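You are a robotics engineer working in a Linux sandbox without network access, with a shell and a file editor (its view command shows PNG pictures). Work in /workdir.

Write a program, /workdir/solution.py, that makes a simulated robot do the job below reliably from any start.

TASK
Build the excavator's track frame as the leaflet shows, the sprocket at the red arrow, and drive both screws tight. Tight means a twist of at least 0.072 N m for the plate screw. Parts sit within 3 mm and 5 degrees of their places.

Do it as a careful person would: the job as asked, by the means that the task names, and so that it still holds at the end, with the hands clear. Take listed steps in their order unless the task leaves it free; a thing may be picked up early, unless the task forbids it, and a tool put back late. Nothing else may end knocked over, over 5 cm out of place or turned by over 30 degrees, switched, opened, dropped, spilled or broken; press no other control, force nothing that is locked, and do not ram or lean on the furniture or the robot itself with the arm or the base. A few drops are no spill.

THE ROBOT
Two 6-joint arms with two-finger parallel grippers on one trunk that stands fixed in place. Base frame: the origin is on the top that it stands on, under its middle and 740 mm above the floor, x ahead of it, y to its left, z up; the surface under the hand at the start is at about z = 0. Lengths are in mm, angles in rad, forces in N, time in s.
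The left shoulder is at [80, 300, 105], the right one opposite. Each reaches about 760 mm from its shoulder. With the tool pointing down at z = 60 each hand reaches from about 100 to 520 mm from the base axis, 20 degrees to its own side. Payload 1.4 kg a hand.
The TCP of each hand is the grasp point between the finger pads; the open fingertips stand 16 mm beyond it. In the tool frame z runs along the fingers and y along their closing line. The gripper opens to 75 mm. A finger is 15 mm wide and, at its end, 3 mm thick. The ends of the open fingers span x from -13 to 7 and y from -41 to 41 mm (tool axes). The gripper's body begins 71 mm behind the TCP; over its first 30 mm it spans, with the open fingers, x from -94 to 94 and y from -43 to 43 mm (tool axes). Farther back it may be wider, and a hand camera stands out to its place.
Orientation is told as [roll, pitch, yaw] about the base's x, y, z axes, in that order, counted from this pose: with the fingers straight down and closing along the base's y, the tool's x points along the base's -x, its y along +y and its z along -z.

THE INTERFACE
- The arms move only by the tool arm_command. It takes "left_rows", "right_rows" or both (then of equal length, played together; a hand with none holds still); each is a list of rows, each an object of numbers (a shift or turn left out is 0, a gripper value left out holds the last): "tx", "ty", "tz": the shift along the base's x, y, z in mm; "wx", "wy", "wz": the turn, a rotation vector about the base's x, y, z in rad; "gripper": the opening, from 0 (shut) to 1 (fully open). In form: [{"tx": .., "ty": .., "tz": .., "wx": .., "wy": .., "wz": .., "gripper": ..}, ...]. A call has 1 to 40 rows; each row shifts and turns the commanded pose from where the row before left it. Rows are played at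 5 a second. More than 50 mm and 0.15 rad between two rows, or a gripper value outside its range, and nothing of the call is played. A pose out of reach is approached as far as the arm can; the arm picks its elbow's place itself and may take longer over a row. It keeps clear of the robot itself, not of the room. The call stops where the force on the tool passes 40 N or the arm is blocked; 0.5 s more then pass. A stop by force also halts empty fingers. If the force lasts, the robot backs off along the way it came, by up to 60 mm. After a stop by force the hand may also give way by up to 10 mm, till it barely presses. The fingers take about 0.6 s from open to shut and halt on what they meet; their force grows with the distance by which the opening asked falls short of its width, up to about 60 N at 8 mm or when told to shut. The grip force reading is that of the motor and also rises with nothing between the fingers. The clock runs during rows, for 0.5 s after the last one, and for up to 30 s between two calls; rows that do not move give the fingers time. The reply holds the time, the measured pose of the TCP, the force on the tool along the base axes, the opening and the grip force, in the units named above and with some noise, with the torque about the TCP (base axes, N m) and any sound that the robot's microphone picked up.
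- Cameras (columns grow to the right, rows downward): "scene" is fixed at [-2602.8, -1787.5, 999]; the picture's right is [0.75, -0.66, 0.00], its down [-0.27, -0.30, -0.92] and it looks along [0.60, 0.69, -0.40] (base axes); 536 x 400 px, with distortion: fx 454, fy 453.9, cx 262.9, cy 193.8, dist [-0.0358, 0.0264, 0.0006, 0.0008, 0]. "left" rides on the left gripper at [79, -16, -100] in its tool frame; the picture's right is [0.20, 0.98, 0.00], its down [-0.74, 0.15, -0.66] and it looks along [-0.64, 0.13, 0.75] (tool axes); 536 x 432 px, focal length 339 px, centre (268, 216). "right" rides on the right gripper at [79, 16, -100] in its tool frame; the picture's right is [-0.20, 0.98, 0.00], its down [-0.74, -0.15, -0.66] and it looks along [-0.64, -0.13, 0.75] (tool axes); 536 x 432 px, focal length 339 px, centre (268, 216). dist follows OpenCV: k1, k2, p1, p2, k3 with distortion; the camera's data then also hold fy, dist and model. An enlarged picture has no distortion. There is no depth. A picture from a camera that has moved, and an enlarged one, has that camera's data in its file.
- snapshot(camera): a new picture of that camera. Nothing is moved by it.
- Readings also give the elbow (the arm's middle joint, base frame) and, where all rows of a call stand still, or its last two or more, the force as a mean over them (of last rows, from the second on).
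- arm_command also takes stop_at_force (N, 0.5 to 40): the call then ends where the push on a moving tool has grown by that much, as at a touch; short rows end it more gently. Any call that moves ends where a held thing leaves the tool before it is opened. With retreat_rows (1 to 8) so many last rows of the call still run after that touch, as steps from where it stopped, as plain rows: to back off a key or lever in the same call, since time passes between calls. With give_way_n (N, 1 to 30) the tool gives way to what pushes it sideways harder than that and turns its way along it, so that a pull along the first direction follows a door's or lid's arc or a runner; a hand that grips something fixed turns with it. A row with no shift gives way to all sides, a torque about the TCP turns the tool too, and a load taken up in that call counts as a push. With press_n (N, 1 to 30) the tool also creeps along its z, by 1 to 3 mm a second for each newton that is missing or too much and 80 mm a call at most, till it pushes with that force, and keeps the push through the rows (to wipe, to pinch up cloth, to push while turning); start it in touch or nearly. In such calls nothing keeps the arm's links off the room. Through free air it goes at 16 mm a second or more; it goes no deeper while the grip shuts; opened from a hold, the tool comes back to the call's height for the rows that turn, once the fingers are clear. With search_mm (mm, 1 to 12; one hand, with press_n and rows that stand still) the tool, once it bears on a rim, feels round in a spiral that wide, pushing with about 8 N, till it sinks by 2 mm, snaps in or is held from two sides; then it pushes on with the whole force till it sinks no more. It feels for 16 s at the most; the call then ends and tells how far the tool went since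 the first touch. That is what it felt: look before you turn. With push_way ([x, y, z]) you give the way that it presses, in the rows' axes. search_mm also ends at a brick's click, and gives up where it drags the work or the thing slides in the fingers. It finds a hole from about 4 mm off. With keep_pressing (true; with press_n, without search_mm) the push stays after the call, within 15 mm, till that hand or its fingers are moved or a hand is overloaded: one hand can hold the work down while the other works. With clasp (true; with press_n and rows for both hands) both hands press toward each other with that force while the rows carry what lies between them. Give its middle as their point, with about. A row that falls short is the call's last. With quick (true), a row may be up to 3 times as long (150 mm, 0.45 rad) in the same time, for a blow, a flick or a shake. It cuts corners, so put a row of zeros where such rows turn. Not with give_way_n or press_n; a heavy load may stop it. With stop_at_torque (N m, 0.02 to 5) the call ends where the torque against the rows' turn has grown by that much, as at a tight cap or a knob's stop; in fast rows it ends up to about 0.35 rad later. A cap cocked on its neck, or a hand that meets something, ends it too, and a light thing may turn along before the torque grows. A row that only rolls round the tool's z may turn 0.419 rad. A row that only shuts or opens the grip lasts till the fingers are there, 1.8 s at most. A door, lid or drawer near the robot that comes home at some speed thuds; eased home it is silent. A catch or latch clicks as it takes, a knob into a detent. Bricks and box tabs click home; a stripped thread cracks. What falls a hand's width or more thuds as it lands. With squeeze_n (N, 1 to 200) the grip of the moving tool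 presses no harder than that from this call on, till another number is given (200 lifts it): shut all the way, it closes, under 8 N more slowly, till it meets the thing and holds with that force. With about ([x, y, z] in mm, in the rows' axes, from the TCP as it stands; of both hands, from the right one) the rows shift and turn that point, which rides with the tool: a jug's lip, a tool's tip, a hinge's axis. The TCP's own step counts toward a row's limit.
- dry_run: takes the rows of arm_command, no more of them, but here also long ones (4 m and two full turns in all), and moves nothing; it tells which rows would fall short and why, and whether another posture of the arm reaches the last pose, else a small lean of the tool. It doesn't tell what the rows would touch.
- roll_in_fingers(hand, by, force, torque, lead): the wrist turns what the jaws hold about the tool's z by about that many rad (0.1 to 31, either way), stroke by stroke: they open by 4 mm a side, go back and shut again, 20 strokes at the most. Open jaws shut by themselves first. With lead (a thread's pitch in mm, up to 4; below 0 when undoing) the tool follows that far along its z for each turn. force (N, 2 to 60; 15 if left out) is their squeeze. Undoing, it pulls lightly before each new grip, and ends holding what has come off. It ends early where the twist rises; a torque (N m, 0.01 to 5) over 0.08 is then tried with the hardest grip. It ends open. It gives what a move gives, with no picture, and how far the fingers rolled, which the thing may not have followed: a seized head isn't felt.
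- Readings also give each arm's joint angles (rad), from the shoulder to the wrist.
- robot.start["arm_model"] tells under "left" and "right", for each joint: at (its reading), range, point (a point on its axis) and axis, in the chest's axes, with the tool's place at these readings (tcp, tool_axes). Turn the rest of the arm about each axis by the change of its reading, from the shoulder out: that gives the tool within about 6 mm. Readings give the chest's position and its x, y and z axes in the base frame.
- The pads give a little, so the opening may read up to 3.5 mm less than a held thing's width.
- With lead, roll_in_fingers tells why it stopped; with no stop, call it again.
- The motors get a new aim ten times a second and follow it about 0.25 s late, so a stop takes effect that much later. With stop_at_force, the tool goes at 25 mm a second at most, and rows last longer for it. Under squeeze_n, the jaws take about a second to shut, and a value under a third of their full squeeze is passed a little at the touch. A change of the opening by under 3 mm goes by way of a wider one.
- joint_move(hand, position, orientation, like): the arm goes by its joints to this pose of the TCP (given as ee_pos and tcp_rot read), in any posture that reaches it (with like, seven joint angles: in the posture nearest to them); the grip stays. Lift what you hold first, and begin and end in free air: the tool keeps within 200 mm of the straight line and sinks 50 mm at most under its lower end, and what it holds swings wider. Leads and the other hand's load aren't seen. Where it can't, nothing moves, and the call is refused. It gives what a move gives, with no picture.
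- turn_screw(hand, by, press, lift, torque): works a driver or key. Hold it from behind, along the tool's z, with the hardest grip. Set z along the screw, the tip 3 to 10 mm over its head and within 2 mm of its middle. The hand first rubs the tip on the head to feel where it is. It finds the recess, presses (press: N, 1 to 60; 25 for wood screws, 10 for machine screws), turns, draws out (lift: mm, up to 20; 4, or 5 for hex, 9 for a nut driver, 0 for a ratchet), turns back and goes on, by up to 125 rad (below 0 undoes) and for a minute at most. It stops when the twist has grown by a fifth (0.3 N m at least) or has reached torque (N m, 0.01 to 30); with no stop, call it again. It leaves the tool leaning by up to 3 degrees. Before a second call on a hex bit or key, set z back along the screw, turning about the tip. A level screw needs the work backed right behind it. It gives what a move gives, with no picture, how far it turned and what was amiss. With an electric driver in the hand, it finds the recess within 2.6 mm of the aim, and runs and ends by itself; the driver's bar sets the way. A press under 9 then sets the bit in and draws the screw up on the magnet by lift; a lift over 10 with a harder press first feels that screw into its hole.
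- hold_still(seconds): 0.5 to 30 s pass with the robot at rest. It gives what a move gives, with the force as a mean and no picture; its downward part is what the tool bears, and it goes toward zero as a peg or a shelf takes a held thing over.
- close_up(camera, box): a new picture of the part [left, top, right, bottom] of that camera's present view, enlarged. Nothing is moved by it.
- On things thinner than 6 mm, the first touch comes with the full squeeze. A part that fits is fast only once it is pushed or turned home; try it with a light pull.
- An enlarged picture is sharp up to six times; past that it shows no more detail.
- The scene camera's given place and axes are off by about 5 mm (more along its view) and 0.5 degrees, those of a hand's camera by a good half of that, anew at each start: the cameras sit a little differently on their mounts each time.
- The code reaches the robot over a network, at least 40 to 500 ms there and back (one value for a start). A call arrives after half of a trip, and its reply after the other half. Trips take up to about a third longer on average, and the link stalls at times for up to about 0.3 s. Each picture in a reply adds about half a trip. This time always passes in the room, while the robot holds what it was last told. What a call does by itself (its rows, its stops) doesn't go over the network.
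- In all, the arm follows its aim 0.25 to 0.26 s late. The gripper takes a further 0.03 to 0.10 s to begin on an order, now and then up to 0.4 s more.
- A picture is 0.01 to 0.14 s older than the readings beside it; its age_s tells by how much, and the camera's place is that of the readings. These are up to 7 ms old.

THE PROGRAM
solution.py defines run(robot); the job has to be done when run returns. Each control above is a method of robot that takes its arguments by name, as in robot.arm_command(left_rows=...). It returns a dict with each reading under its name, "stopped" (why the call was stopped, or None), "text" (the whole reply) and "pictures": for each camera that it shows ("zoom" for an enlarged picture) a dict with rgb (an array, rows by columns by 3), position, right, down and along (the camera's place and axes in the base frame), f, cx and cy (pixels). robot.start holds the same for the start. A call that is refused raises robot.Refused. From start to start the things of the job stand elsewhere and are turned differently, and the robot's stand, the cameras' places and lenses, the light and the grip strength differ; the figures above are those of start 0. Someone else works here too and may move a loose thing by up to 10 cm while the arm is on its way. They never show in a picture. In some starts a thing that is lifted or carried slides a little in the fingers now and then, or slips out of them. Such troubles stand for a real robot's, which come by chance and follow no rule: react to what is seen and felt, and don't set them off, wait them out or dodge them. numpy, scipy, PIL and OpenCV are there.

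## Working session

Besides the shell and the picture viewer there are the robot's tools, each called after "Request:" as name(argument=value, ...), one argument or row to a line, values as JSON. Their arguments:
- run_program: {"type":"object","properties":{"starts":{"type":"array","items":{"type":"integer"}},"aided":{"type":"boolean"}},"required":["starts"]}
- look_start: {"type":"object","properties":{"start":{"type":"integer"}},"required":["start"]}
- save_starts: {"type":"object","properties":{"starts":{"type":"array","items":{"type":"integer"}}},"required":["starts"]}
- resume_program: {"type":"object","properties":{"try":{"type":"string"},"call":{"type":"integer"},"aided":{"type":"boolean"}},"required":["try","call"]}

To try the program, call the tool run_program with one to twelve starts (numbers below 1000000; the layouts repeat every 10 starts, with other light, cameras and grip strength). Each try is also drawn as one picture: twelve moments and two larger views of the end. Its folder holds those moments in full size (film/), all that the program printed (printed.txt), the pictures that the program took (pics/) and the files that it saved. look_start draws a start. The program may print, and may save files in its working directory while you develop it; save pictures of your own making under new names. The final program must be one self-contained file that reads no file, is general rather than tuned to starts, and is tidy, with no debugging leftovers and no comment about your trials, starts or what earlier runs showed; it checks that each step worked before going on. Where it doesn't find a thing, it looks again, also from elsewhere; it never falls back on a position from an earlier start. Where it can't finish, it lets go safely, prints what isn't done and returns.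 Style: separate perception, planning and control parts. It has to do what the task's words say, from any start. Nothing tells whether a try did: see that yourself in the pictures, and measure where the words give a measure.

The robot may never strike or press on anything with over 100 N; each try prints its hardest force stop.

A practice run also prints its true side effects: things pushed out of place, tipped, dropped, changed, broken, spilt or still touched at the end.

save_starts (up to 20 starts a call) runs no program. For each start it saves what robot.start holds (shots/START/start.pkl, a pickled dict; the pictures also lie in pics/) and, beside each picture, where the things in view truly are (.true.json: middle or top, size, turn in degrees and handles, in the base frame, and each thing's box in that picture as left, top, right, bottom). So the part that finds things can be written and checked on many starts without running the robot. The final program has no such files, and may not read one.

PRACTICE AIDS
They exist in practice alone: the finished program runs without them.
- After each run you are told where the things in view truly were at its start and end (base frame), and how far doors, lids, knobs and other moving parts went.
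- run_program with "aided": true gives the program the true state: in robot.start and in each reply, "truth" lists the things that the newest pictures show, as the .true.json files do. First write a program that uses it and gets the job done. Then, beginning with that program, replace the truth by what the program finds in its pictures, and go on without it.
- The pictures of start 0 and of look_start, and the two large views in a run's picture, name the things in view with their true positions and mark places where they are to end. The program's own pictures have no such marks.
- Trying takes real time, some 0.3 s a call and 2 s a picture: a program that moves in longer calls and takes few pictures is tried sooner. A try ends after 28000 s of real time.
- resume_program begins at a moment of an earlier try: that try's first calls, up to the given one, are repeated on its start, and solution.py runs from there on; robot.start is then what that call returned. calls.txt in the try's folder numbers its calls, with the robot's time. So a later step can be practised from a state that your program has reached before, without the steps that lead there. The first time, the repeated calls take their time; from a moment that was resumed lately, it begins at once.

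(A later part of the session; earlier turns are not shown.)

```bash
cd /workdir/dev; cat t_sc5.py; echo ------; cat t_sc6.py; echo -----; cat t_sc7.py; echo ----; cat dv.py; nproc
```

```text
from t_sc3 import *
import time
ims=[]; JJ={}
for run,k,pos,p,d in cases():
    J=JJ.setdefault(run,JJ.get(run) or restore(None,f'{run}/ck_13.pkl')); b=J.bench; v=view_of(d,k); col=J.colours[J.hands[0]]
    point=v.on_level(np.array([268,216]),33); t=time.time()
    if pos and np.abs(point-p)[:2].max()>24: point=p+np.clip(point-p,-20,20)
    S=[]; f0=built.fit_fallen_screw
    def spy(*a):
        r=f0(*a); S.append(round(r.share,2)); return r
    built.fit_fallen_screw=spy
    th=identify_stray(v,col,SCREW,point,b.floor_at,b.known()); built.fit_fallen_screw=f0
    print(run,k,pos,S,round(time.time()-t,1),th and (round(norm((th.middle-p)[:2]),1),th.lies,round(np.degrees(top_heading(th.pose))),round(th.floor)))
    if th:
        im=cv2.copyMakeBorder(overlay(v,[(SCREW,th.pose)],1),100,100,100,100,0); c=v.pixels(th.middle).round().astype(int); ims.append(im[c[1]+20:c[1]+180,c[0]+20:c[0]+180])
mont(ims,'/tmp/a.png',8,1,['']*len(ims))
------
from dv import *; from mont import mont
import re
ims=[];S=[];labs=[]
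for n in range(51,63):
    run=f'051_start{n}'; d=loadrun(run); J=restore(None,f'{run}/ck_14.pkl' if n not in(53,59) else f'{run}/ck_1.pkl')
    T=open(f'/workdir/runs/{run}/trace.txt').read()
    for m in list(re.finditer(r'\[(\d+)\] +identify (none at|plate screw) \[([^\]]*)\]',T))[:26]:
        k=int(m[1]); h=J.hands[d['pics'][k]['side']=='left']
        if h not in J.colours: continue
        v=view_of(d,k); p=np.array(m[3].split(),float); p[2]=10
        f=fit_fallen_screw(v,J.colours[h].metal(v),resting_at(v,SCREW,SCREW.lying,v.pixels(p)),16,HEADINGS[::1])
        S.append((m[2][:4],round(f.share,2)))
        if f.share>0.68:
            im=cv2.copyMakeBorder(overlay(v,[(SCREW,f.pose)],1),100,100,100,100,0); c=v.pixels(Thing(SCREW,f.pose).middle).round().astype(int); ims.append(im[c[1]+20:c[1]+180,c[0]+20:c[0]+180]); labs.append(f'{n} {m[2][:4]} {f.share:.2f}')
for kind in('none','plat'): print(kind,sorted([s for k,s in S if k==kind])[::-1][:30],sum(k==kind for k,s in S))
mont(ims,'/tmp/a.png',8,1,labs)
-----
from dv import *; from mont import mont
import re
ims=[];labs=[]
for a in sys.argv[1:]:
    n,ks=a.split(':'); run=f'053_start{n}'; d=loadrun(run); J=restore(None,f'{run}/ck_13.pkl'); T=open(f'/workdir/runs/{run}/trace.txt').read()
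    for k in map(int,ks.split(',')):
        v=view_of(d,k); h=J.hands[d['pics'][k]['side']=='left']; col=J.colours.get(h) or TableColour([view_of(d,j) for j,p in enumerate(d['pics']) if p['side']==h.side and p['tag']=='overlook'][:6])
        m=re.search(rf'\[{k}\] +fit_fallen_screw plate screw \[([^\]]*)\].*share (\S+).*head (\S+)',T)
        P=pose(np.array(m[1].split(),float),turn(np.radians(float(m[3]))*UP)@SCREW.lying[:3,:3]); c=v.pixels(Thing(SCREW,P).middle).round().astype(int); r=min(400,int(24*v.f/norm(P[:3,3]-v.eye)))+4
        for im in (overlay(v,[(SCREW,P)],1),np.dstack([col.metal(v)*255,col.wooden(v)*90,(col.relative(v)[...,0]<-0.7)*255]).astype(np.uint8)):
            im=cv2.copyMakeBorder(im,900,900,900,900,0,value=(60,60,60))[900+c[1]-r:900+c[1]+r,900+c[0]-r:900+c[0]+r]; ims.append(cv2.resize(im,(200,200))); labs.append(f'{n} {k} {m[2]}')
mont(ims,'/tmp/a.png',6,1,labs)
----
import sys; sys.path[:0]=['/workdir/src','/workdir/dev']
import built
from built import *
import pickle,time
np.set_printoptions(suppress=True,precision=2,linewidth=200)
LOG=[]; TRACE=[]
_view_of=Hand.view_of
def _vo(self,picture):
    v=_view_of(self,picture); LOG.append(dict(tag=sys._getframe(2).f_code.co_name,side=self.side,rgb=cv2.imencode('.png',v.rgb)[1],f=v.f,centre=v.centre,read_tool=v.reading,q=self.q.copy(),opening=v.opening,errors=self.arm.errors.copy(),mount=self.arm.mount,truth=getattr(self.robot,'truth',None),t=getattr(self,'time',0),load=self.load and (self.load.shape.name,self.load.pose.copy()))); print(f'[{len(LOG)-1}]',end=''); return v
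Hand.view_of=_vo
_take=Hand.take
def take(self,reply):
    extra=[l for l in reply['text'].split('\n') if not l.startswith(('left_','right_','chest','time')) and 'joints allow' not in l and 'stops so far' not in l and 'of its own' not in l and l!='taken']
    if extra or reply['stopped']: print('  !',self.side,reply['time'],reply['stopped'],extra)
    self.time=reply['time']; self.F=np.array(reply[self.side+'_contact_force']); self.G=reply[self.side+'_grasp_force']
    return _take(self,reply)
Hand.take=take
class Spy:
    def __init__(s,robot): s._r=robot; s.start=robot.start; s.Refused=robot.Refused; s.truth=robot.start.get('truth'); s.n=0
    def __getattr__(s,k):
        f=getattr(s._r,k)
        def g(**kw):
            o=f(**kw); s.n+=1
            if o.get('truth'): s.truth=o['truth']
            return o
        return g
_play=Hand.play
def play(self,steps,opening=None,**o):
    a=self.tool
    try: return _play(self,steps,opening,**o)
    finally: TRACE.append(dict(by=sys._getframe(1).f_code.co_name,side=self.side,t=self.time,n=getattr(self.robot,'n',0),pic=len(LOG),cmd=np.sum(steps,0),did=difference(self.tool,a),tip=apply(self.tool,FINGERTIP),pt=apply(self.tool,self.point),F=self.F,G=self.G,tw=self.twist,op=self.opening,q=self.q,tool=self.tool))
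Hand.play=play
def save(robot,**k): pickle.dump(dict(start=robot.start,pics=LOG,trace=TRACE,**k),open('log.pkl','wb'))
def true(robot,name,near=None):
    ts=[t for t in robot.truth if t['name']==name]
    if near is not None: ts.sort(key=lambda t:norm(np.array(t['centre'][:2])-near[:2]))
    return ts[0] if ts else None
def tpose(t): return flat_pose(t['centre'][0],t['centre'][1],np.radians(t['yaw']),t['foot_top_z'][0])
def rgb_of(p): return p['rgb'] if p['rgb'].ndim==3 else cv2.imdecode(p['rgb'],1)
def view_of(d,k,arm=None):
    p=d['pics'][k]
    if arm is None:
        arm=ArmModel(d['start'],p['side']); arm.mount=p['mount']; arm.errors=p['errors']
    cam=p['read_tool']@arm.given_mount
    return View(dict(rgb=rgb_of(p),f=p['f'],cx=p['centre'][0]+.5,cy=p['centre'][1]+.5,position=cam[:3,3],right=cam[:3,0],down=cam[:3,1],along=cam[:3,2]),arm,p['q'],p['opening'])
def tipped(start,side):
    arm=ArmModel(start,side); arm.mount=camera_mount(View(start['pictures'][side],arm,read_joints(start,side),75)); return arm
def loadrun(r):
    import glob
    return pickle.load(open(glob.glob(f'/workdir/runs/{r}*/log.pkl')[0],'rb'))
def overlay(v,things,k=1,others=()):
    im=cv2.resize(v.rgb,None,fx=k,fy=k,interpolation=cv2.INTER_CUBIC)
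    for (s,p),c in zip(things,itertools.cycle([(0,255,0),(255,0,255),(0,255,255),(255,60,0)])):
        for u in v.outline(s,p,others)[1]: cv2.circle(im,tuple(np.round((u+0.5)*k-0.5).astype(int)),0 if k<2 else 1,c,-1)
    return im
def true_columns(layout,skip=()):
    C=[(0,0,52,70),(0,0,25,900),(60,300,45,130),(60,-300,45,130)]
    for t in layout:
        if 'size' not in t or t['name'] in ('plate rest','track frame') or any(t is s for s in skip): continue
        T=tpose(t); a,b,h=t['size']; top=t['foot_top_z'][1]
        if a<60: C.append((*t['centre'][:2],a/2*(1.3 if 'electric' in t['name'] else 1),top)); continue
        for x in np.arange(-a/2+8,a/2,16):
            for y in np.arange(-b/2+8,b/2,16):
                p=apply(T,(x,y,0)); C.append((p[0],p[1],10,min(top,(y+b/2+8)*1.4) if 'leaflet' in t['name'] else top))
    return np.array(C,float)
LAY=pickle.load(open('/workdir/dev/layouts.pkl','rb'))
SH={s.name:s for s in PARTS}
NAMED={**SH,'PLATE':PLATE,'FRAME':FRAME,**{f'seat{i}':s for i,s in enumerate(SEATS)}}
class _P(pickle.Pickler):
    def persistent_id(s,o):
        if isinstance(o,Spy): return 'robot'
        for k,v in NAMED.items():
            if o is v: return k
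    def reducer_override(s,o):
        if isinstance(o,View): return _mkview,(o.__dict__.setdefault('_jpg',None) is None and o.__dict__.update(_jpg=cv2.imencode('.jpg',o.rgb,[1,93])[1]) or o._jpg,{k:v for k,v in o.__dict__.items() if k not in ('rgb','lab','edge_field','_jpg')})
        return NotImplemented
def _mkview(png,d):
    v=View.__new__(View); v.__dict__.update(d); v.rgb=cv2.imdecode(png,1); return v
def checkpoint(robot,J,name):
    with open(f'ck_{name}.pkl','wb') as f: _P(f).dump(J)
def restore(robot,path):
    class U(pickle.Unpickler):
        def persistent_load(s,k): return robot if k=='robot' else NAMED[k]
    return U(open('/workdir/runs/'+path,'rb')).load()

# ---- tracing
def fmt(p): return f"{np.round(p[:3,3],1)} lean {np.degrees(lean_of(p)):.1f} yaw {np.degrees(yaw_of(p)):.1f}"
def wrapf(name,show):
    f=getattr(built,name)
    def g(*a,**k):
        r=f(*a,**k); m=show(r,*a,**k)
        if m: print('   ',name,m)
        return r
    setattr(built,name,g)
def wrapm(cls,name,show,before=None):
    f=getattr(cls,name)
    def g(self,*a,**k):
        if before: print(before(self,*a,**k))
        r=f(self,*a,**k); m=show and show(r,self,*a,**k)
        if m: print('   ',name,m)
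        return r
    g.__name__=name; setattr(cls,name,g)
def show_route(r,*a):
    if not r: return 'none'
    t=r.transfer
    return f"{r.mode.name} {r.merit:.0f} {r.hand.side} {r.thing.middle.round()} lies {r.thing.lies} pick q {t.pick.postures[1].round(2)} yaw {np.degrees(hand_yaw(t.pick.tool)):.0f} gap {t.pick.gap:.0f} merit {t.pick.merit:.0f}+{t.put.merit:.0f} tilt {np.pi-lean_of(t.pick.tool):.2f} put q {t.put.postures[1].round(2)} gap {t.put.gap:.0f} at {t.put.tool[:3,3].round()}"
def trace():
    sf=lambda r,shape: f"{shape.name} {fmt(r.pose)} share {r.share:.2f} n {r.count}"
    wrapf('fit_lying',lambda r,v,shape,*a,**k: sys._getframe(2).f_code.co_name not in('fit_part','identify_stray') and sf(r,shape))
    wrapf('fit_held',lambda r,v,shape,g,*a,**k: f"{shape.name} moved {np.round(v.tool[:3,:3].T@(r.pose-g)[:3,3],1)} lean {np.degrees(lean_of(r.pose)):.1f} share {r.share:.2f} n {r.count}")
    wrapf('fit_on_pin',lambda r,v,shape,seat,*a,**k: f"{shape.name} off {np.round((r.pose-seat)[:3,3],1)} lean {np.degrees(lean_of(r.pose)):.1f} share {r.share:.2f} n {r.count}")
    wrapf('identify',lambda r,v,c,px,reach,sh: f"{r.shape.name} {fmt(r.pose)} ev {r.evidence:.2f}" if r else f"none at {v.on_level(px,10).round()}")
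    wrapf('identify_stray',lambda r,v,c,shape,p,*a: f"{r.shape.name} {fmt(r.pose)} ev {r.evidence:.2f} floor {r.floor:.1f} mid {r.middle.round()}" if r else f"none at {p.round()}")
    wrapf('fit_fallen_screw',lambda r,*a: (r.share>0.6 or sys._getframe(2).f_code.co_name=='reach_for') and sf(r,SCREW)+f' head {np.degrees(top_heading(r.pose)):.0f}')
    wrapf('fit_propped',lambda r,v,shape,*a,**k: sys._getframe(2).f_code.co_name=='reach_for' and sf(r,shape))
    wrapf('learn',lambda r,arm,s,u: f"{np.round(r,1)} {[fmt(t.pose) for t in u]} base {arm.errors[21:24].round(1)}")
    wrapf('plan_stroke',lambda r,*a: f"{r[0]-r[1]:.2f}")
    wrapf('plan_plate_hold',lambda r,*a: 'none' if r is None else f"{r[:3,3].round()} {np.degrees(np.pi-lean_of(r)):.0f}")
    wrapm(Handler,'route',show_route)
    wrapm(Handler,'shoving_route',show_route)
    wrapm(Hand,'lower',lambda r,h,tool,*a,**k: f"left {r:.1f} miss {h.miss(tool).round(1)} F {h.push}")
    wrapm(Hand,'grip',lambda r,h,*a: sys._getframe(2).f_code.co_name!='drive_screw' and f"opening {h.opening}")
    wrapm(Hand,'twirl',lambda r,h,*a,**k: k and f"stop {r} twist {h.twist} opening {h.opening}")
    wrapm(Hand,"would_pass",lambda r,h,way: not r and f"no {len(way)} {np.round(way[-1],2).tolist()}")
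    wrapm(Scout,'prepare',None,lambda s,h: f'  prepare {h.side}')
    wrapm(Scout,'find_again',lambda r,s,h,sheet: fmt(sheet.pose))
class Enough(Exception): pass
def develop(robot,resume=None,step=0,stop=None,strokes=None):
    robot=Spy(robot); t0=time.time(); trace()
    J=restore(robot,f'{resume}/ck_{step}.pkl') if resume else Builder(robot)
    if not hasattr(J.bench.map,'airy'):
        from t_carve import remake
        J.bench.map=remake(resume)[1]; J.bench.remap()
    steps=list(J.steps())[:stop]; persist=Builder.persist; k=STEP; k[0]=step
    def p(self,name,f):
        checkpoint(robot,self,k[0]); print(f"== {k[0]} {name} call {robot.n} sim {max(getattr(h,'time',0) for h in self.hands)} real {time.time()-t0:.0f}"); k[0]+=1
        cnt[0]=0; sys.stdout.flush()
        try: return persist(self,name,f)
        except Enough: self.hand.rise(); return True
    cnt=[0]; tw=Hand.twirl
    def twirl(self,*a,**kw):
        r=tw(self,*a,**kw); cnt[0]+=not kw
        if strokes and cnt[0]>=strokes: raise Enough()
        return r
    Hand.twirl=twirl
    Builder.persist=p; Builder.steps=lambda self: steps[step:]
    try: undone=J.build()
    finally: save(robot)
    print('UNDONE',undone,'sim',max(h.time for h in J.hands),'real',round(time.time()-t0))
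def layout_of(robot):
    t=[t for t in robot.start['truth'] if t['name'] in('track frame','side plate')]
    for k in range(10):
        if all(any(u['name']==v['name'] and norm(np.subtract(u['centre'],v['centre']))<3 for u in LAY[k] if 'centre' in u) for v in t): return k
def let_fall(h,why):
    print('  INJECTED DROP',why,h.load.shape.name,h.carried[:3,3].round())
    h.play([STILL],min(75,h.opening+16)); h.play([STILL],0); raise Setback('the held thing left the tool')
def inject(rise=(),over=()):
    """test faults: lets the load fall in these steps, at the top of the lift or over its place"""
    rise,over=list(rise),list(over); r0=Hand.rise; m0=Handler.measure_load
    def r(self,*a,**k):
        r0(self,*a,**k)
        if self.load and STEP[0]-1 in rise and sys._getframe(1).f_code.co_name in('pick','lift_plate'): rise.remove(STEP[0]-1); let_fall(self,'rise')
    def m(self,hand,*a,**k):
        if STEP[0]-1 in over: over.remove(STEP[0]-1); let_fall(hand,'over')
        return m0(self,hand,*a,**k)
    Hand.rise=r; Handler.measure_load=m
STEP=[0]
def droptest(robot,resume=None,step=0,stop=14):
    """test faults: lets parts fall over the frame and the plate; a failed step is skipped"""
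    import io,contextlib,zlib
    r=np.random.default_rng(zlib.crc32(robot.start['pictures']['right']['rgb'].tobytes())); kind=int(r.integers(2))
    only=[0,1+kind,3+kind]+sorted(int(k) for k in r.choice([5,6,7,8],2,replace=False))+[int(r.choice([9,10])),11,12,13]
    drop=set(int(k) for k in r.choice(only[1:6],4,replace=False))|{12+kind}
    if resume: drop={k for k in drop if k>step}
    pending=[0]
    def falling(name):
        f=getattr(Builder,name)
        def g(self,hand,put,where):
            if STEP[0]-1 in drop:
                drop.remove(STEP[0]-1); sheet=self.bench.sheets[self.bench.plate_on]
                at=apply(inverse(sheet.pose),hand.carried[:3,3]); x=np.clip(at[0]+r.uniform(-50,50),-110,110)
                p=apply(sheet.pose,(x,r.uniform(-24,24),0))
                hand.line(shifted(hand.tool,(p-hand.carried[:3,3])*(1,1,0)),15); pending[0]=1; let_fall(hand,'over')
            return f(self,hand,put,where)
        setattr(Builder,name,g)
    falling('slide_on'); falling('insert_screw')
    ts=Scout.take_stock
    def quick(self,shapes,near=None):
        if not pending[0]: return ts(self,shapes,near)
        pending[0]=0; h=self.hands[0]
        for q in sorted(NEAR_OVERLOOKS,key=lambda q:norm((h.arm.real_at(q)[:3,3]-near)[:2]))[:2]:
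            if set(shapes)&set(self.bench.lacking()): self.scan(h,q)
        self.bench.remap()
    Scout.take_stock=quick
    built.PATIENCE=6
    p0=Builder.persist; res=[]
    def p(self,name,f):
        k=STEP[0]-1
        if k not in only: return True
        was=k in drop; ok=p0(self,name,f); res.append(f"{k}{'*'*was}{'' if ok else ' FAIL'}")
        if not ok:
            with suppress(Setback): self.withdraw()
        return ok or k not in (0,11)
    Builder.persist=p
    out=io.StringIO()
    try:
        with contextlib.redirect_stdout(out): develop(robot,resume,step,stop)
    finally:
        open('trace.txt','w').write(out.getvalue()); print(res)
def droptest2(robot,resume=None,step=0,stop=14,wheels=True):
    """test faults: tipped wheels fall over the frame, tipped screws on the table and on the plate"""
    import io,contextlib,zlib
    r=np.random.default_rng(zlib.crc32(robot.start['pictures']['right']['rgb'].tobytes())); kind=int(r.integers(2))
    only=[0]+[3+kind]*wheels+[11,12,13]; drop={3+kind:'frame',12:'table',13:'plate'}
    if resume: drop={k:v for k,v in drop.items() if k>step}
    pending=[0]
    def falling(name):
        f=getattr(Builder,name)
        def g(self,hand,put,where):
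            if STEP[0]-1 in drop:
                on=drop.pop(STEP[0]-1); sheet=self.bench.sheets[self.bench.plate_on]
                at=apply(inverse(sheet.pose),hand.carried[:3,3]); x=np.clip(at[0]+r.uniform(-50,50),-100,100)
                p=apply(sheet.pose,(x,r.uniform(-12,12),0))
                if on=='table':
                    for p in self.spots(hand.carried[:3,3]):
                        if g2:=plan_put(hand.arm,hand.load,p,self.columns(hand)): self.approach(hand,g2); break
                else: hand.line(shifted(hand.tool,(p-hand.carried[:3,3])*(1,1,0)),15)
                ax=hand.tool[:3,1] if on=='frame' else hand.tool[:3,0]*r.choice([-1,1])
                with suppress(Setback):
                    hand.play([np.r_[0,0,-7*(on=='table'),0.11*ax]]*4)
                pending[0]=1; let_fall(hand,on)
            return f(self,hand,put,where)
        setattr(Builder,name,g)
    falling('slide_on'); falling('insert_screw')
    ts=Scout.take_stock
    def quick(self,shapes,near=None):
        if not pending[0]: return ts(self,shapes,near)
        pending[0]=0; h=self.hands[0]
        for q in sorted(NEAR_OVERLOOKS,key=lambda q:norm((h.arm.real_at(q)[:3,3]-near)[:2]))[:2]:
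            if set(shapes)&set(self.bench.lacking()): self.scan(h,q)
        self.bench.remap()
    Scout.take_stock=quick
    built.PATIENCE=4
    p0=Builder.persist; res=[]; t0=time.time()
    def p(self,name,f):
        k=STEP[0]-1
        if k not in only: return True
        was=k in drop; ok=p0(self,name,f); res.append(f"{k}{'*'*was}{'' if ok else ' FAIL'}")
        if not ok:
            with suppress(Setback): self.withdraw()
        return ok or k not in (0,11)
    Builder.persist=p
    rec=Builder.recover
    def limited(self):
        if time.time()-t0>1300: raise Setback('out of test time',weight=9)
        rec(self)
    Builder.recover=limited
    out=io.StringIO()
    try:
        with contextlib.redirect_stdout(out): develop(robot,resume,step,stop)
    finally:
        open('trace.txt','w').write(out.getvalue()); print(res)
2
```

```bash
cd /workdir/dev; cp -r ../src src_v12; cat t_sc3.py; sed -n 1,80p ../src/d_fit.py; grep -n "SCREW" ../src/b_shapes.py
```

```text
from dv import *; from mont import mont
import pickle,os
class Fallen(Turned):
    def __init__(s,r,rh,sil,sp=0.5):
        super().__init__('fallen',[(r,0.5,12),(rh,12,14.8),(3.7,14.8,15.7)],[(3.7,15.7)],11,9,SCREW.rests_on); s.sil=sil; s.sp=sp
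    def edges(s,eye):
        E=[]
        for c in s.solids:
            E+=[circle_edge(0,0,z,c.radius,int(6.3*c.radius/s.sp)) for z in (c.bottom,c.top)]
            for side in (-1,1):
                foot=heading(np.arctan2(eye[1],eye[0])+side*np.pi/2)*c.radius
                E.append(line_edge(foot+c.bottom*UP,foot+c.top*UP,int((c.top-c.bottom)/s.sp)))
        E=np.vstack(E); seen=unhidden(E,eye,s.solids,-0.15)
        if s.sil: seen&=unhidden(E,16*UP-eye,s.solids,-0.15)
        return E[seen]
def cases():
    if os.path.exists('/tmp/sc.pkl'): return pickle.load(open('/tmp/sc.pkl','rb'))
    out=[]
    for run,step,p,k0 in (('052_start3',13,(161,-101,36),290),('052_start6',13,(224,-171,37),290),('052_start10',13,(234,-159,36),700)):
        d=loadrun(run); J=restore(None,f'{run}/ck_{step}.pkl'); b=J.bench; p=np.array(p,float); neg=0
        for k,pic in enumerate(d['pics']):
            if pic['tag']=='look_for_stray' and k>k0:
                v=view_of(d,k); px=v.pixels(p); pos=v.in_picture(px,40) and v.in_sight(p[None])[0]
                if pos or (not v.in_picture(px,-60) and neg<14):
                    neg+=not pos
                    out.append((run,k,bool(pos),p,dict(start={'arm_model':d['start']['arm_model'],**{a:b for a,b in d['start'].items() if a!='pictures'},'pictures':{s:{a:b for a,b in q.items() if a!='rgb'} for s,q in d['start']['pictures'].items()}},pics={k:pic})))
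    pickle.dump(out,open('/tmp/sc.pkl','wb')); return out
B={}
def bench(run):
    if run not in B: B[run]=restore(None,f'{run}/ck_13.pkl').bench
    return B[run]
H=np.radians(np.arange(0,360,15))
if __name__=='__main__':
    C=cases(); ims=[]
    for S in (Fallen(2.5,4.6,1),Fallen(2.1,4.4,1),Fallen(2.1,4.4,0),Fallen(1.8,4.3,1)):
        R=[]
        for run,k,pos,p,d in C:
            if not pos: continue
            v=view_of(d,k); b=bench(run); rest=SCREW.lying; lev=b.floor_at(p)
            g=shifted(rest,(*(p+(10,-12,0)-apply(rest,UP*SCREW.height/2))[:2],lev))
            f=fit_lying([v],S,g,STRAY_REACH,H); m=Thing(SCREW,f.pose).middle
            R.append((norm((m-p)[:2]),np.degrees(top_heading(f.pose)),f.share,f.count,f.least_share))
            if len(R)%5==1:
                im=cv2.copyMakeBorder(overlay(v,[(S,f.pose)],2),200,200,200,200,0); c=(v.pixels(p)*2).round().astype(int); ims.append(im[c[1]+50:c[1]+350,c[0]+50:c[0]+350])
        print(np.array(R).T.round(2))
    mont(ims,'/tmp/a.png',len(ims)//4,0.9,['']*len(ims))
from b_shapes import *
from c_arm import *
# ======================================================================================================
# Perception: fitting the known shapes to pictures
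# ======================================================================================================

PICTURE_SIZE = np.array([536, 432])
SIDES_OF_EDGES = np.radians(np.arange(0, 180, 22.5))


class View:
    """A picture from a hand's camera, with what is needed to tell where that camera really was."""

    def __init__(self, picture, arm, q, opening):
        self.rgb = picture["rgb"]
        self.f = picture["f"]
        self.centre = np.array([picture["cx"], picture["cy"]]) - 0.5
        self.arm, self.opening = arm, opening
        self.posture = arm.posture(q)
        self.reading = read_camera(picture) @ inverse(arm.given_mount)
        lab = cv2.cvtColor(self.rgb.astype(np.float32) / 255, cv2.COLOR_RGB2Lab) * np.float32([1, 1.3, 1.3])
        self.lab = cv2.GaussianBlur(lab, (0, 0), 0.7)
        self.gripper = gripper_solids(round(opening))
        self.update()

    def update(self):
        """Places the camera by the arm's present calibration."""
        self.tool = self.arm.real(self.posture, self.reading)
        self.camera = self.tool @ self.arm.camera_on_tool
        self.eye = self.camera[:3, 3]

    def pixels(self, points):
        local = (np.asarray(points, float) - self.eye) @ self.camera[:3, :3]
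        return local[..., :2] / np.maximum(local[..., 2:], 1.0) * self.f + self.centre

    def rays(self, pixels):
        flat = (np.asarray(pixels, float) - self.centre) / self.f
        return unit(np.concatenate([flat, np.ones_like(flat[..., :1])], -1) @ self.camera[:3, :3].T)

    def on_level(self, pixels, z):
        rays = self.rays(pixels)
        return self.eye + rays * (z - self.eye[2]) / np.minimum(rays[..., 2:], -1e-3)

    def in_picture(self, pixels, border=3):
        return np.all((pixels > border) & (pixels < np.array(self.rgb.shape[1::-1]) - 1 - border), -1)

    def in_sight(self, points, others=(), margin=0.7):
        """Which points lie in the picture, hidden neither by the gripper nor by the other (shape, pose) things."""
        seen = self.in_picture(self.pixels(points))
        for solids, place in [(self.gripper, self.tool)] + [(shape.solids, place) for shape, place in others]:
            back = inverse(place)
            seen &= unhidden(apply(back, points), apply(back, self.eye), solids, margin)
        return seen

    def outline(self, shape, place, others=()):
        """The shape's edge points as seen here: their places in the room and the picture, and their normals."""
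        edges = shape.edges(apply(inverse(place), self.eye))
        points, tangents = apply(place, edges[:, :3]), edges[:, 3:] @ place[:3, :3].T
        if shape is not FINGERTIPS:
            seen = self.in_sight(points, others)
            points, tangents = points[seen], tangents[seen]
        pixels = self.pixels(points)
        return points, pixels, unit(self.pixels(points + 0.1 * tangents) - pixels)[:, ::-1] * (1, -1)

    def edge_peaks(self, pixels, normals, reach):
        """Along each normal: the offsets of the colour steps, and their strengths."""
        offsets = np.arange(-reach - 2, reach + 3)
        tangents = normals[:, ::-1] * (1, -1)
        grid = (pixels[:, None, None] + normals[:, None, None] * offsets[:, None, None]
                + tangents[:, None, None] * np.array([-1.3, 0, 1.3])[:, None])
        colours = cv2.remap(self.lab, grid.reshape(len(pixels), -1, 2).astype(np.float32), None, cv2.INTER_LINEAR,
                            borderMode=cv2.BORDER_REPLICATE).reshape(len(pixels), len(offsets), 3, 3).mean(2)
        slope = np.linalg.norm(colours[:, 2:] - colours[:, :-2], axis=2) / 2
        before, at, after = slope[:, :-2], slope[:, 1:-1], slope[:, 2:]
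        peak = (at >= before) & (at > after) & (at > 0.6)
        between = (before - after) / np.minimum(2 * (before - 2 * at + after), -1e-9)
        return offsets[2:-2] + np.where(peak, between, 0), np.where(peak, at, 0)

    @cached_property
    def edge_field(self):
154:SCREW = Turned("plate screw", [(2.5, 0.5, 12), (4.6, 12, 14.8)], [(3.7, 15.7), (2.9, 15.7)], 11, 9,
157:PARTS = SLIM_PARTS + [IDLER, SPROCKET, SCREW]
166:SCREW_LENGTH, SCREW_PITCH, SCREW_TRAVEL = 12.0, 0.8, 5.0
```

```bash
cd /workdir; cat src/h_bench.py
```

```text
from g_hand import *
# ======================================================================================================
# Control: getting about over the bench and keeping track of what stands on it
# ======================================================================================================


class Bench:
    """What is known of the things on the table."""

    def __init__(self):
        self.frame = self.plate = self.rest = None
        self.loose, self.filled, self.screwed, self.plate_on = [], [], {}, False
        self.map, self.accounted, self.missed, self.mistaken = TableMap(), [], [], []
        self.clutter = np.zeros((0, 4))

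    @property
    def sheets(self):
        return [sheet for sheet in (self.frame, self.plate) if sheet]

    def lacking(self):
        """The shapes of which too few are known."""
        needed = [seat.shape for seat in SEATS if seat not in self.filled] + [SCREW] * (len(POSTS) - len(self.screwed))
        known = [thing.shape for thing in self.loose]
        return [shape for shape in PARTS if known.count(shape) < needed.count(shape)]

    def fill(self, seat):
        self.filled.append(seat)
        self.frame.shape = Frame(self.filled)

    def note(self, sheet, place):
        """Notes where the frame or the plate lies; once the plate is on, the frame goes with it."""
        sheet.pose = place
        if self.plate_on:
            self.frame.pose = levelled(place, 0.0)

    def forget(self, point):
        """Takes the loose part at that point off the list."""
        self.loose = [thing for thing in self.loose if norm((thing.middle - point)[:2]) > 8]

    def enter(self, thing):
        """Lists a loose part in place of those that it overlaps, unless one of them was seen better."""
        rivals = [other for other in self.loose
                  if norm((thing.middle - other.middle)[:2]) < 4 + max(thing.shape.radius, other.shape.radius)]
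        if all(thing.evidence > other.evidence for other in rivals):
            self.loose = [other for other in self.loose if other not in rivals] + [thing]

    def miss(self, thing):
        """Notes that a part wasn't found from close by; the second time, what was taken for it is ruled out."""
        if any(norm(thing.middle - point) < 8 for point in self.missed):
            self.mistaken.append(thing.hull)
        self.missed.append(thing.middle)

    def doubt(self):
        """Has everything on the table looked at afresh in the next search."""
        self.mistaken.clear()
        for thing in self.loose:
            thing.evidence = 0.0

    def floor_at(self, point):
        """The level of the plate, the frame or the table at that point."""
        for sheet, top in ((self.plate, PLATE_THICKNESS), (self.frame, SHEET)):
            if sheet and SHEET_AREA.distance(apply(inverse(sheet.pose), point) * (1, 1, 0)) < 2:
                return sheet.pose[2, 3] + top
        return 0.0

    def known(self):
        """The frame, the plate and the parts that are open to view."""
        if self.plate_on:
            fitted = [Thing(SCREW, self.plate.pose @ pose((*post, PLATE_THICKNESS - SCREW_LENGTH + gap)))
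                      for post, gap in self.screwed.items()]
        else:
            fitted = [Thing(seat.shape, self.frame.pose @ seat.pose) for seat in self.filled]
        return self.sheets + fitted + self.loose

    def nooks(self, near):
        """Points all over the frame and the plate and around that point, the nearest to it first."""
        points = [apply(sheet.pose, (x, y, 5)) for sheet in self.sheets[self.plate_on:]
                  for x in range(-135, 136, 45) for y in (-23, 23)]
        around = [np.array([near[0] + x, near[1] + y, 5]) for x in (-45, 0, 45) for y in (-45, 0, 45)]
        points += [point for point in around if all(norm((point - other)[:2]) > 20 for other in points)]
        return sorted(points, key=lambda point: norm((point - near)[:2]))

    def remap(self):
        self.accounted += [thing.hull for thing in self.loose + self.sheets]
        self.clutter = self.map.clutter(self.accounted)

    def columns(self, without=None, plate=True):
        """All that stands on the table as upright columns, except for the one at the given point."""
        columns = [thing.column for thing in self.loose]
        if self.frame:
            columns += [(*apply(self.frame.pose, (pin.x, pin.y, 0))[:2], pin.radius, pin.top + 1)
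                        for pin in self.frame.shape.solids]
            columns += [(*apply(self.frame.pose, (*post, 0))[:2], SCREW.radius, 42) for post in self.screwed]
            columns += [(x, y, 4, SHEET) for x, y, _ in apply(self.frame.pose, sheet_rim(10) * (0.97, 0.86, 1))]
        if self.plate and plate:
            columns += [(x, y, 10, z + PLATE_THICKNESS)
                        for x, y, z in apply(self.plate.pose, sheet_rim(12) * (0.93, 0.64, 1))]
        if self.rest is not None:
            columns += [(*apply(self.rest, (x, 0, 0))[:2], 21, REST_LEVEL) for x in range(-45, 46, 15)]
        columns = np.reshape(columns, (-1, 4))
        if without is not None:
            columns = columns[np.linalg.norm(columns[:, :2] - without[:2], axis=1) > 3]
        return np.vstack([columns, self.clutter, MAST])

    def free_spots(self, radius):
        """Points of the bare table that have this much room around them."""
        roomy = morph(self.map.bare, cv2.MORPH_ERODE, 2 * radius / MAP_CELL)
        points, columns = MAP[::6, ::6][roomy[::6, ::6]], self.columns()
        gaps = np.hypot(points[:, :1] - columns[:, 0], points[:, 1:2] - columns[:, 1]) - columns[:, 2]
        return points[gaps.min(1) > radius]


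class Scout:
    """Takes the arms from place to place, calibrates them and finds things."""

    def __init__(self, robot):
        self.hands = [Hand(robot, "right"), Hand(robot, "left")]
        self.bench = Bench()
        self.colours = {}

    @property
    def ready(self):
        """The hands that have been calibrated."""
        return [hand for hand in self.hands if hand in self.colours]

    def columns(self, hand, without=None, plate=True):
        """What is in this hand's way while the other one is parked."""
        other = self.hands[hand is self.hands[0]].arm
        balls = arm_balls(other, PARKED, 0)[-len(BODY_BALLS) - len(LINK_BALLS):]
        arm = balls[:, [0, 1, 3, 2]] + np.outer(balls[:, 3], (0, 0, 0, 1))
        return np.vstack([self.bench.columns(without, plate), arm]
                         + [ARM_BASE + (*each.arm.base, 0) for each in self.hands])

    def columns_around(self, hand, thing):
        """What is in this hand's way at a loose part, apart from what that part rests on."""
        columns = self.columns(hand, thing.middle)
        return columns[columns[:, 3] > thing.floor + 3 * bool(thing.floor)]

    def unfold(self):
        for hand in self.hands:
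            hand.swing([np.r_[hand.q[0], FOLDED[1:]], PARKED], 0)

    def park(self, but=None):
        for hand in self.hands:
            if hand is not but and np.abs(hand.q - PARKED).max() > 0.1:
                self.swing(hand, PARKED)

    def make_ready(self, hand, opening):
        """Parks the other arm and sets the fingers, as the robot judges a move by how both stand now."""
        self.park(but=hand)
        if not hand.load and abs(hand.opening - opening) > 2:
            hand.open(opening)

    def travel(self, hand, q, opening=None):
        self.park(but=hand)
        self.swing(hand, q, opening)

    def swing(self, hand, q, opening=None):
        if q is None:
            raise Setback(f"the {hand.side} arm doesn't reach there")
        load = load_balls(hand.load.shape, hand.load.pose) if hand.load else ()
        opening = None if hand.load else opening
        ways = plan_ways(hand.arm, hand.q, q, max(hand.opening, opening or 0), self.columns(hand), load)
        way = next(filter(hand.would_pass, ways), None)
        if way is None:
            raise Setback(f"the {hand.side} arm has no free way")
        hand.swing(way, opening)

    def look_from(self, hand, q, point=None, width=None):
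        self.travel(hand, q, 0)
        hand.rest()
        return hand.look(point, width)

    def overlook(self, hand, q, sharply=False):
        """A picture from high above, and the hulls of the robot in it."""
        self.travel(hand, q, 0)
        hand.rest()
        return hand.look_sharply() if sharply else hand.look(), robot_hulls([(each.arm, each.q) for each in self.hands])

    def prepare(self, hand):
        """Shows a hand the table and calibrates its arm by the arms' feet, the frame and the side plate."""
        bench, sightings, unmeasured = self.bench, [], []
        pictures = [self.overlook(hand, q) for q in NEAR_OVERLOOKS]
        colour = TableColour([view for view, _ in pictures])
        for view, _ in pictures:
            sightings += self.landmarks(view, colour, unmeasured)
        for q in FAR_OVERLOOKS:
            if not (bench.frame and (bench.plate or bench.rest is not None)):
                pictures.append(self.overlook(hand, q))
                sightings += self.landmarks(pictures[-1][0], colour, unmeasured)
        learn(hand.arm, sightings, unmeasured)
        for view, hulls in pictures:
            view.update()
            bench.map.add(Overview(view, colour, hulls))
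        bench.remap()
        for sheet, count in zip(bench.sheets[bench.plate_on:], (8, 5) if unmeasured else (5, 5)):
            points = [apply(sheet.pose, (x, 0, 5)) for x in (0, -50, 50, 20, -20)]
            views = plan_views(hand.arm, points, self.columns(hand), 35)
            for q, point in most_telling(hand.arm, views, working_postures(hand.arm), count):
                with suppress(Setback):
                    view = self.look_from(hand, q, point, 240)
                    fit = fit_sheet_freely(view, sheet.shape, sheet.pose)
                    if fit.share > 0.7:
                        sightings.append(Sighting(view, sheet, fit))
            learn(hand.arm, sightings, unmeasured)
        bench.remap()
        self.colours[hand] = colour

    def landmarks(self, view, colour, unmeasured):
        """The sightings in a picture from above; sheets that are found for the first time join the unmeasured."""
        bench, sightings = self.bench, []
        for shape, fit in find_sheets(view, colour) if not bench.filled else []:
            name, level = ("frame", 0.0) if shape is FRAME else ("plate", REST_LEVEL)
            if getattr(bench, name) is None:
                setattr(bench, name, Thing(shape, levelled(fit.pose, level)))
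                unmeasured.append(getattr(bench, name))
            if norm(difference(fit.pose, getattr(bench, name).pose) * (1, 1, 0, 0, 0, 300)) < 90:
                sightings.append(Sighting(view, getattr(bench, name), fit))
        for thing in ([Thing(ARM_FOOT, pose(hand.arm.base)) for hand in self.hands]
                      + bench.sheets[-1:] * bool(bench.filled)):
            if len(view.outline(thing.shape, thing.pose)[0]) > 30:
                fit = fit_sheet_freely(view, thing.shape, thing.pose)
                if fit.share > 0.85 and fit.count > 30:
                    sightings.append(Sighting(view, thing, fit))
        return sightings

    def scan(self, hand, q):
        """Brings what is known of the loose parts up to date with what is seen from there."""
        bench = self.bench
        view, hulls = self.overlook(hand, q, sharply=True)
        overview = Overview(view, self.colours[hand], hulls)
        bench.map.add(overview)
        scale = view.eye[2] / view.f
        sheets = [sheet.hull for sheet in bench.sheets]
        odd, clear = overview.odd_pixels(sheets), overview.open_to_view() & ~covered(view, sheets, 3 / scale)
        for thing in list(bench.loose):
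            there = covered(view, [thing.hull])
            if (there.any() and clear[there].all() and view.in_picture(view.pixels(thing.hull)).all()
                    and not odd[there].any()):
                bench.loose.remove(thing)
        odd &= ~covered(view, [thing.hull for thing in bench.loose if thing.evidence > 0.7] + bench.mistaken, 6 / scale)
        while spot := thickest_spot(view, odd):
            pixel, patch = spot
            odd_point = view.on_level(pixel, 10)
            thing = None
            if min(each.arm.radius(odd_point) for each in self.hands) < REACH:
                close = hand.look(odd_point, 100)
                thing = identify(close, overview.colour, close.pixels(odd_point),
                                 8 + 0.6 * scale * patch.sum() ** 0.5, sheets)
            if thing:
                bench.enter(thing)
                explained = covered(view, [thing.hull], 6 / scale)
                patch = explained if (explained & patch).any() else patch
            odd &= ~patch

    def take_stock(self, shapes, near=None):
        """Looks over the table, beginning near that point, until all needed parts of these shapes are known."""
        def distance(hand, q):
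            return 0 if near is None else norm((hand.arm.real_at(q)[:3, 3] - near)[:2])

        for hand in sorted(self.hands,
                           key=lambda hand: near is not None and (hand not in self.ready, hand.arm.radius(near))):
            for overlooks in (NEAR_OVERLOOKS[::-1], FAR_OVERLOOKS[::-1]):
                for q in sorted(overlooks, key=lambda q: distance(hand, q)):
                    if set(shapes) & set(self.bench.lacking()):
                        if hand not in self.ready:
                            self.prepare(hand)
                        self.scan(hand, q)
        self.bench.remap()

    def look_for_stray(self, shape, near):
        """Looks closely at the places where a dropped part is missed from high above, beginning near that point."""
        bench, points = self.bench, self.bench.nooks(near)
        while points:
            hand = min(self.ready, key=lambda hand: abs(hand.arm.radius(points[0]) - 250))
            first, view = points[0], next(self.looks_at(hand, points[0], 230), None)
            seen = [view and norm(point - first) < 70 and view.in_sight(circle_edge(*point, 30, 8)[:, :3]).all()
                    for point in points]
            seen[0] = True
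            for point in itertools.compress(points, seen) if view else ():
                close = hand.look(point, 2 * (shape.radius + STRAY_REACH) + 20)
                thing = identify_stray(close, self.colours[hand], shape, point, bench.floor_at, bench.known())
                if thing and all(norm(thing.middle - hull.mean(0)) > 8 for hull in bench.mistaken):
                    return bench.enter(thing)
            points = [point for point, done in zip(points, seen) if not done]

    def looks_at(self, hand, point, distance):
        """Pictures of that point from about that far, each from another side."""
        views = plan_views(hand.arm, [point], self.columns(hand), 25, (distance, 0.75 * distance))
        for q, _ in views[:3] + views[3::7]:
            with suppress(Setback):
                if keeps_clear(hand.arm, [q]):
                    yield self.look_from(hand, q)

    def stations(self, hand, point):
        """Has the hand see a point from where it is, if that is over it, and then from two other sides."""
        if norm((hand.tool[:3, 3] - point)[:2]) < 40:
            yield
        hand.rise()
        yield from itertools.islice(self.looks_at(hand, point, 170), 2)

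    def find_again(self, hand, sheet):
        """Measures where the frame or the plate lies after it may have been moved."""
        level = sheet.pose[2, 3]
        for view in itertools.islice(self.looks_at(hand, sheet.pose[:3, 3], 320), 4):
            guess = search(view, sheet.shape, levelled(sheet.pose, level), 115,
                           np.radians(np.arange(-40, 41, 2.5)), level=True)[0]
            fits = [fit_sheet_freely(view, sheet.shape, guess)]
            fits += [fit for shape, fit in find_sheets(view, self.colours[hand]) if shape.name == sheet.shape.name]
            fit = max(fits, key=lambda fit: fit.share * fit.count)
            if fit.share > 0.65 and fit.count > 60:
                return self.bench.note(sheet, fit.pose if sheet.shape is PLATE else levelled(fit.pose, 0.0))
        raise Setback(f"the {sheet.shape.name} isn't to be seen")
```

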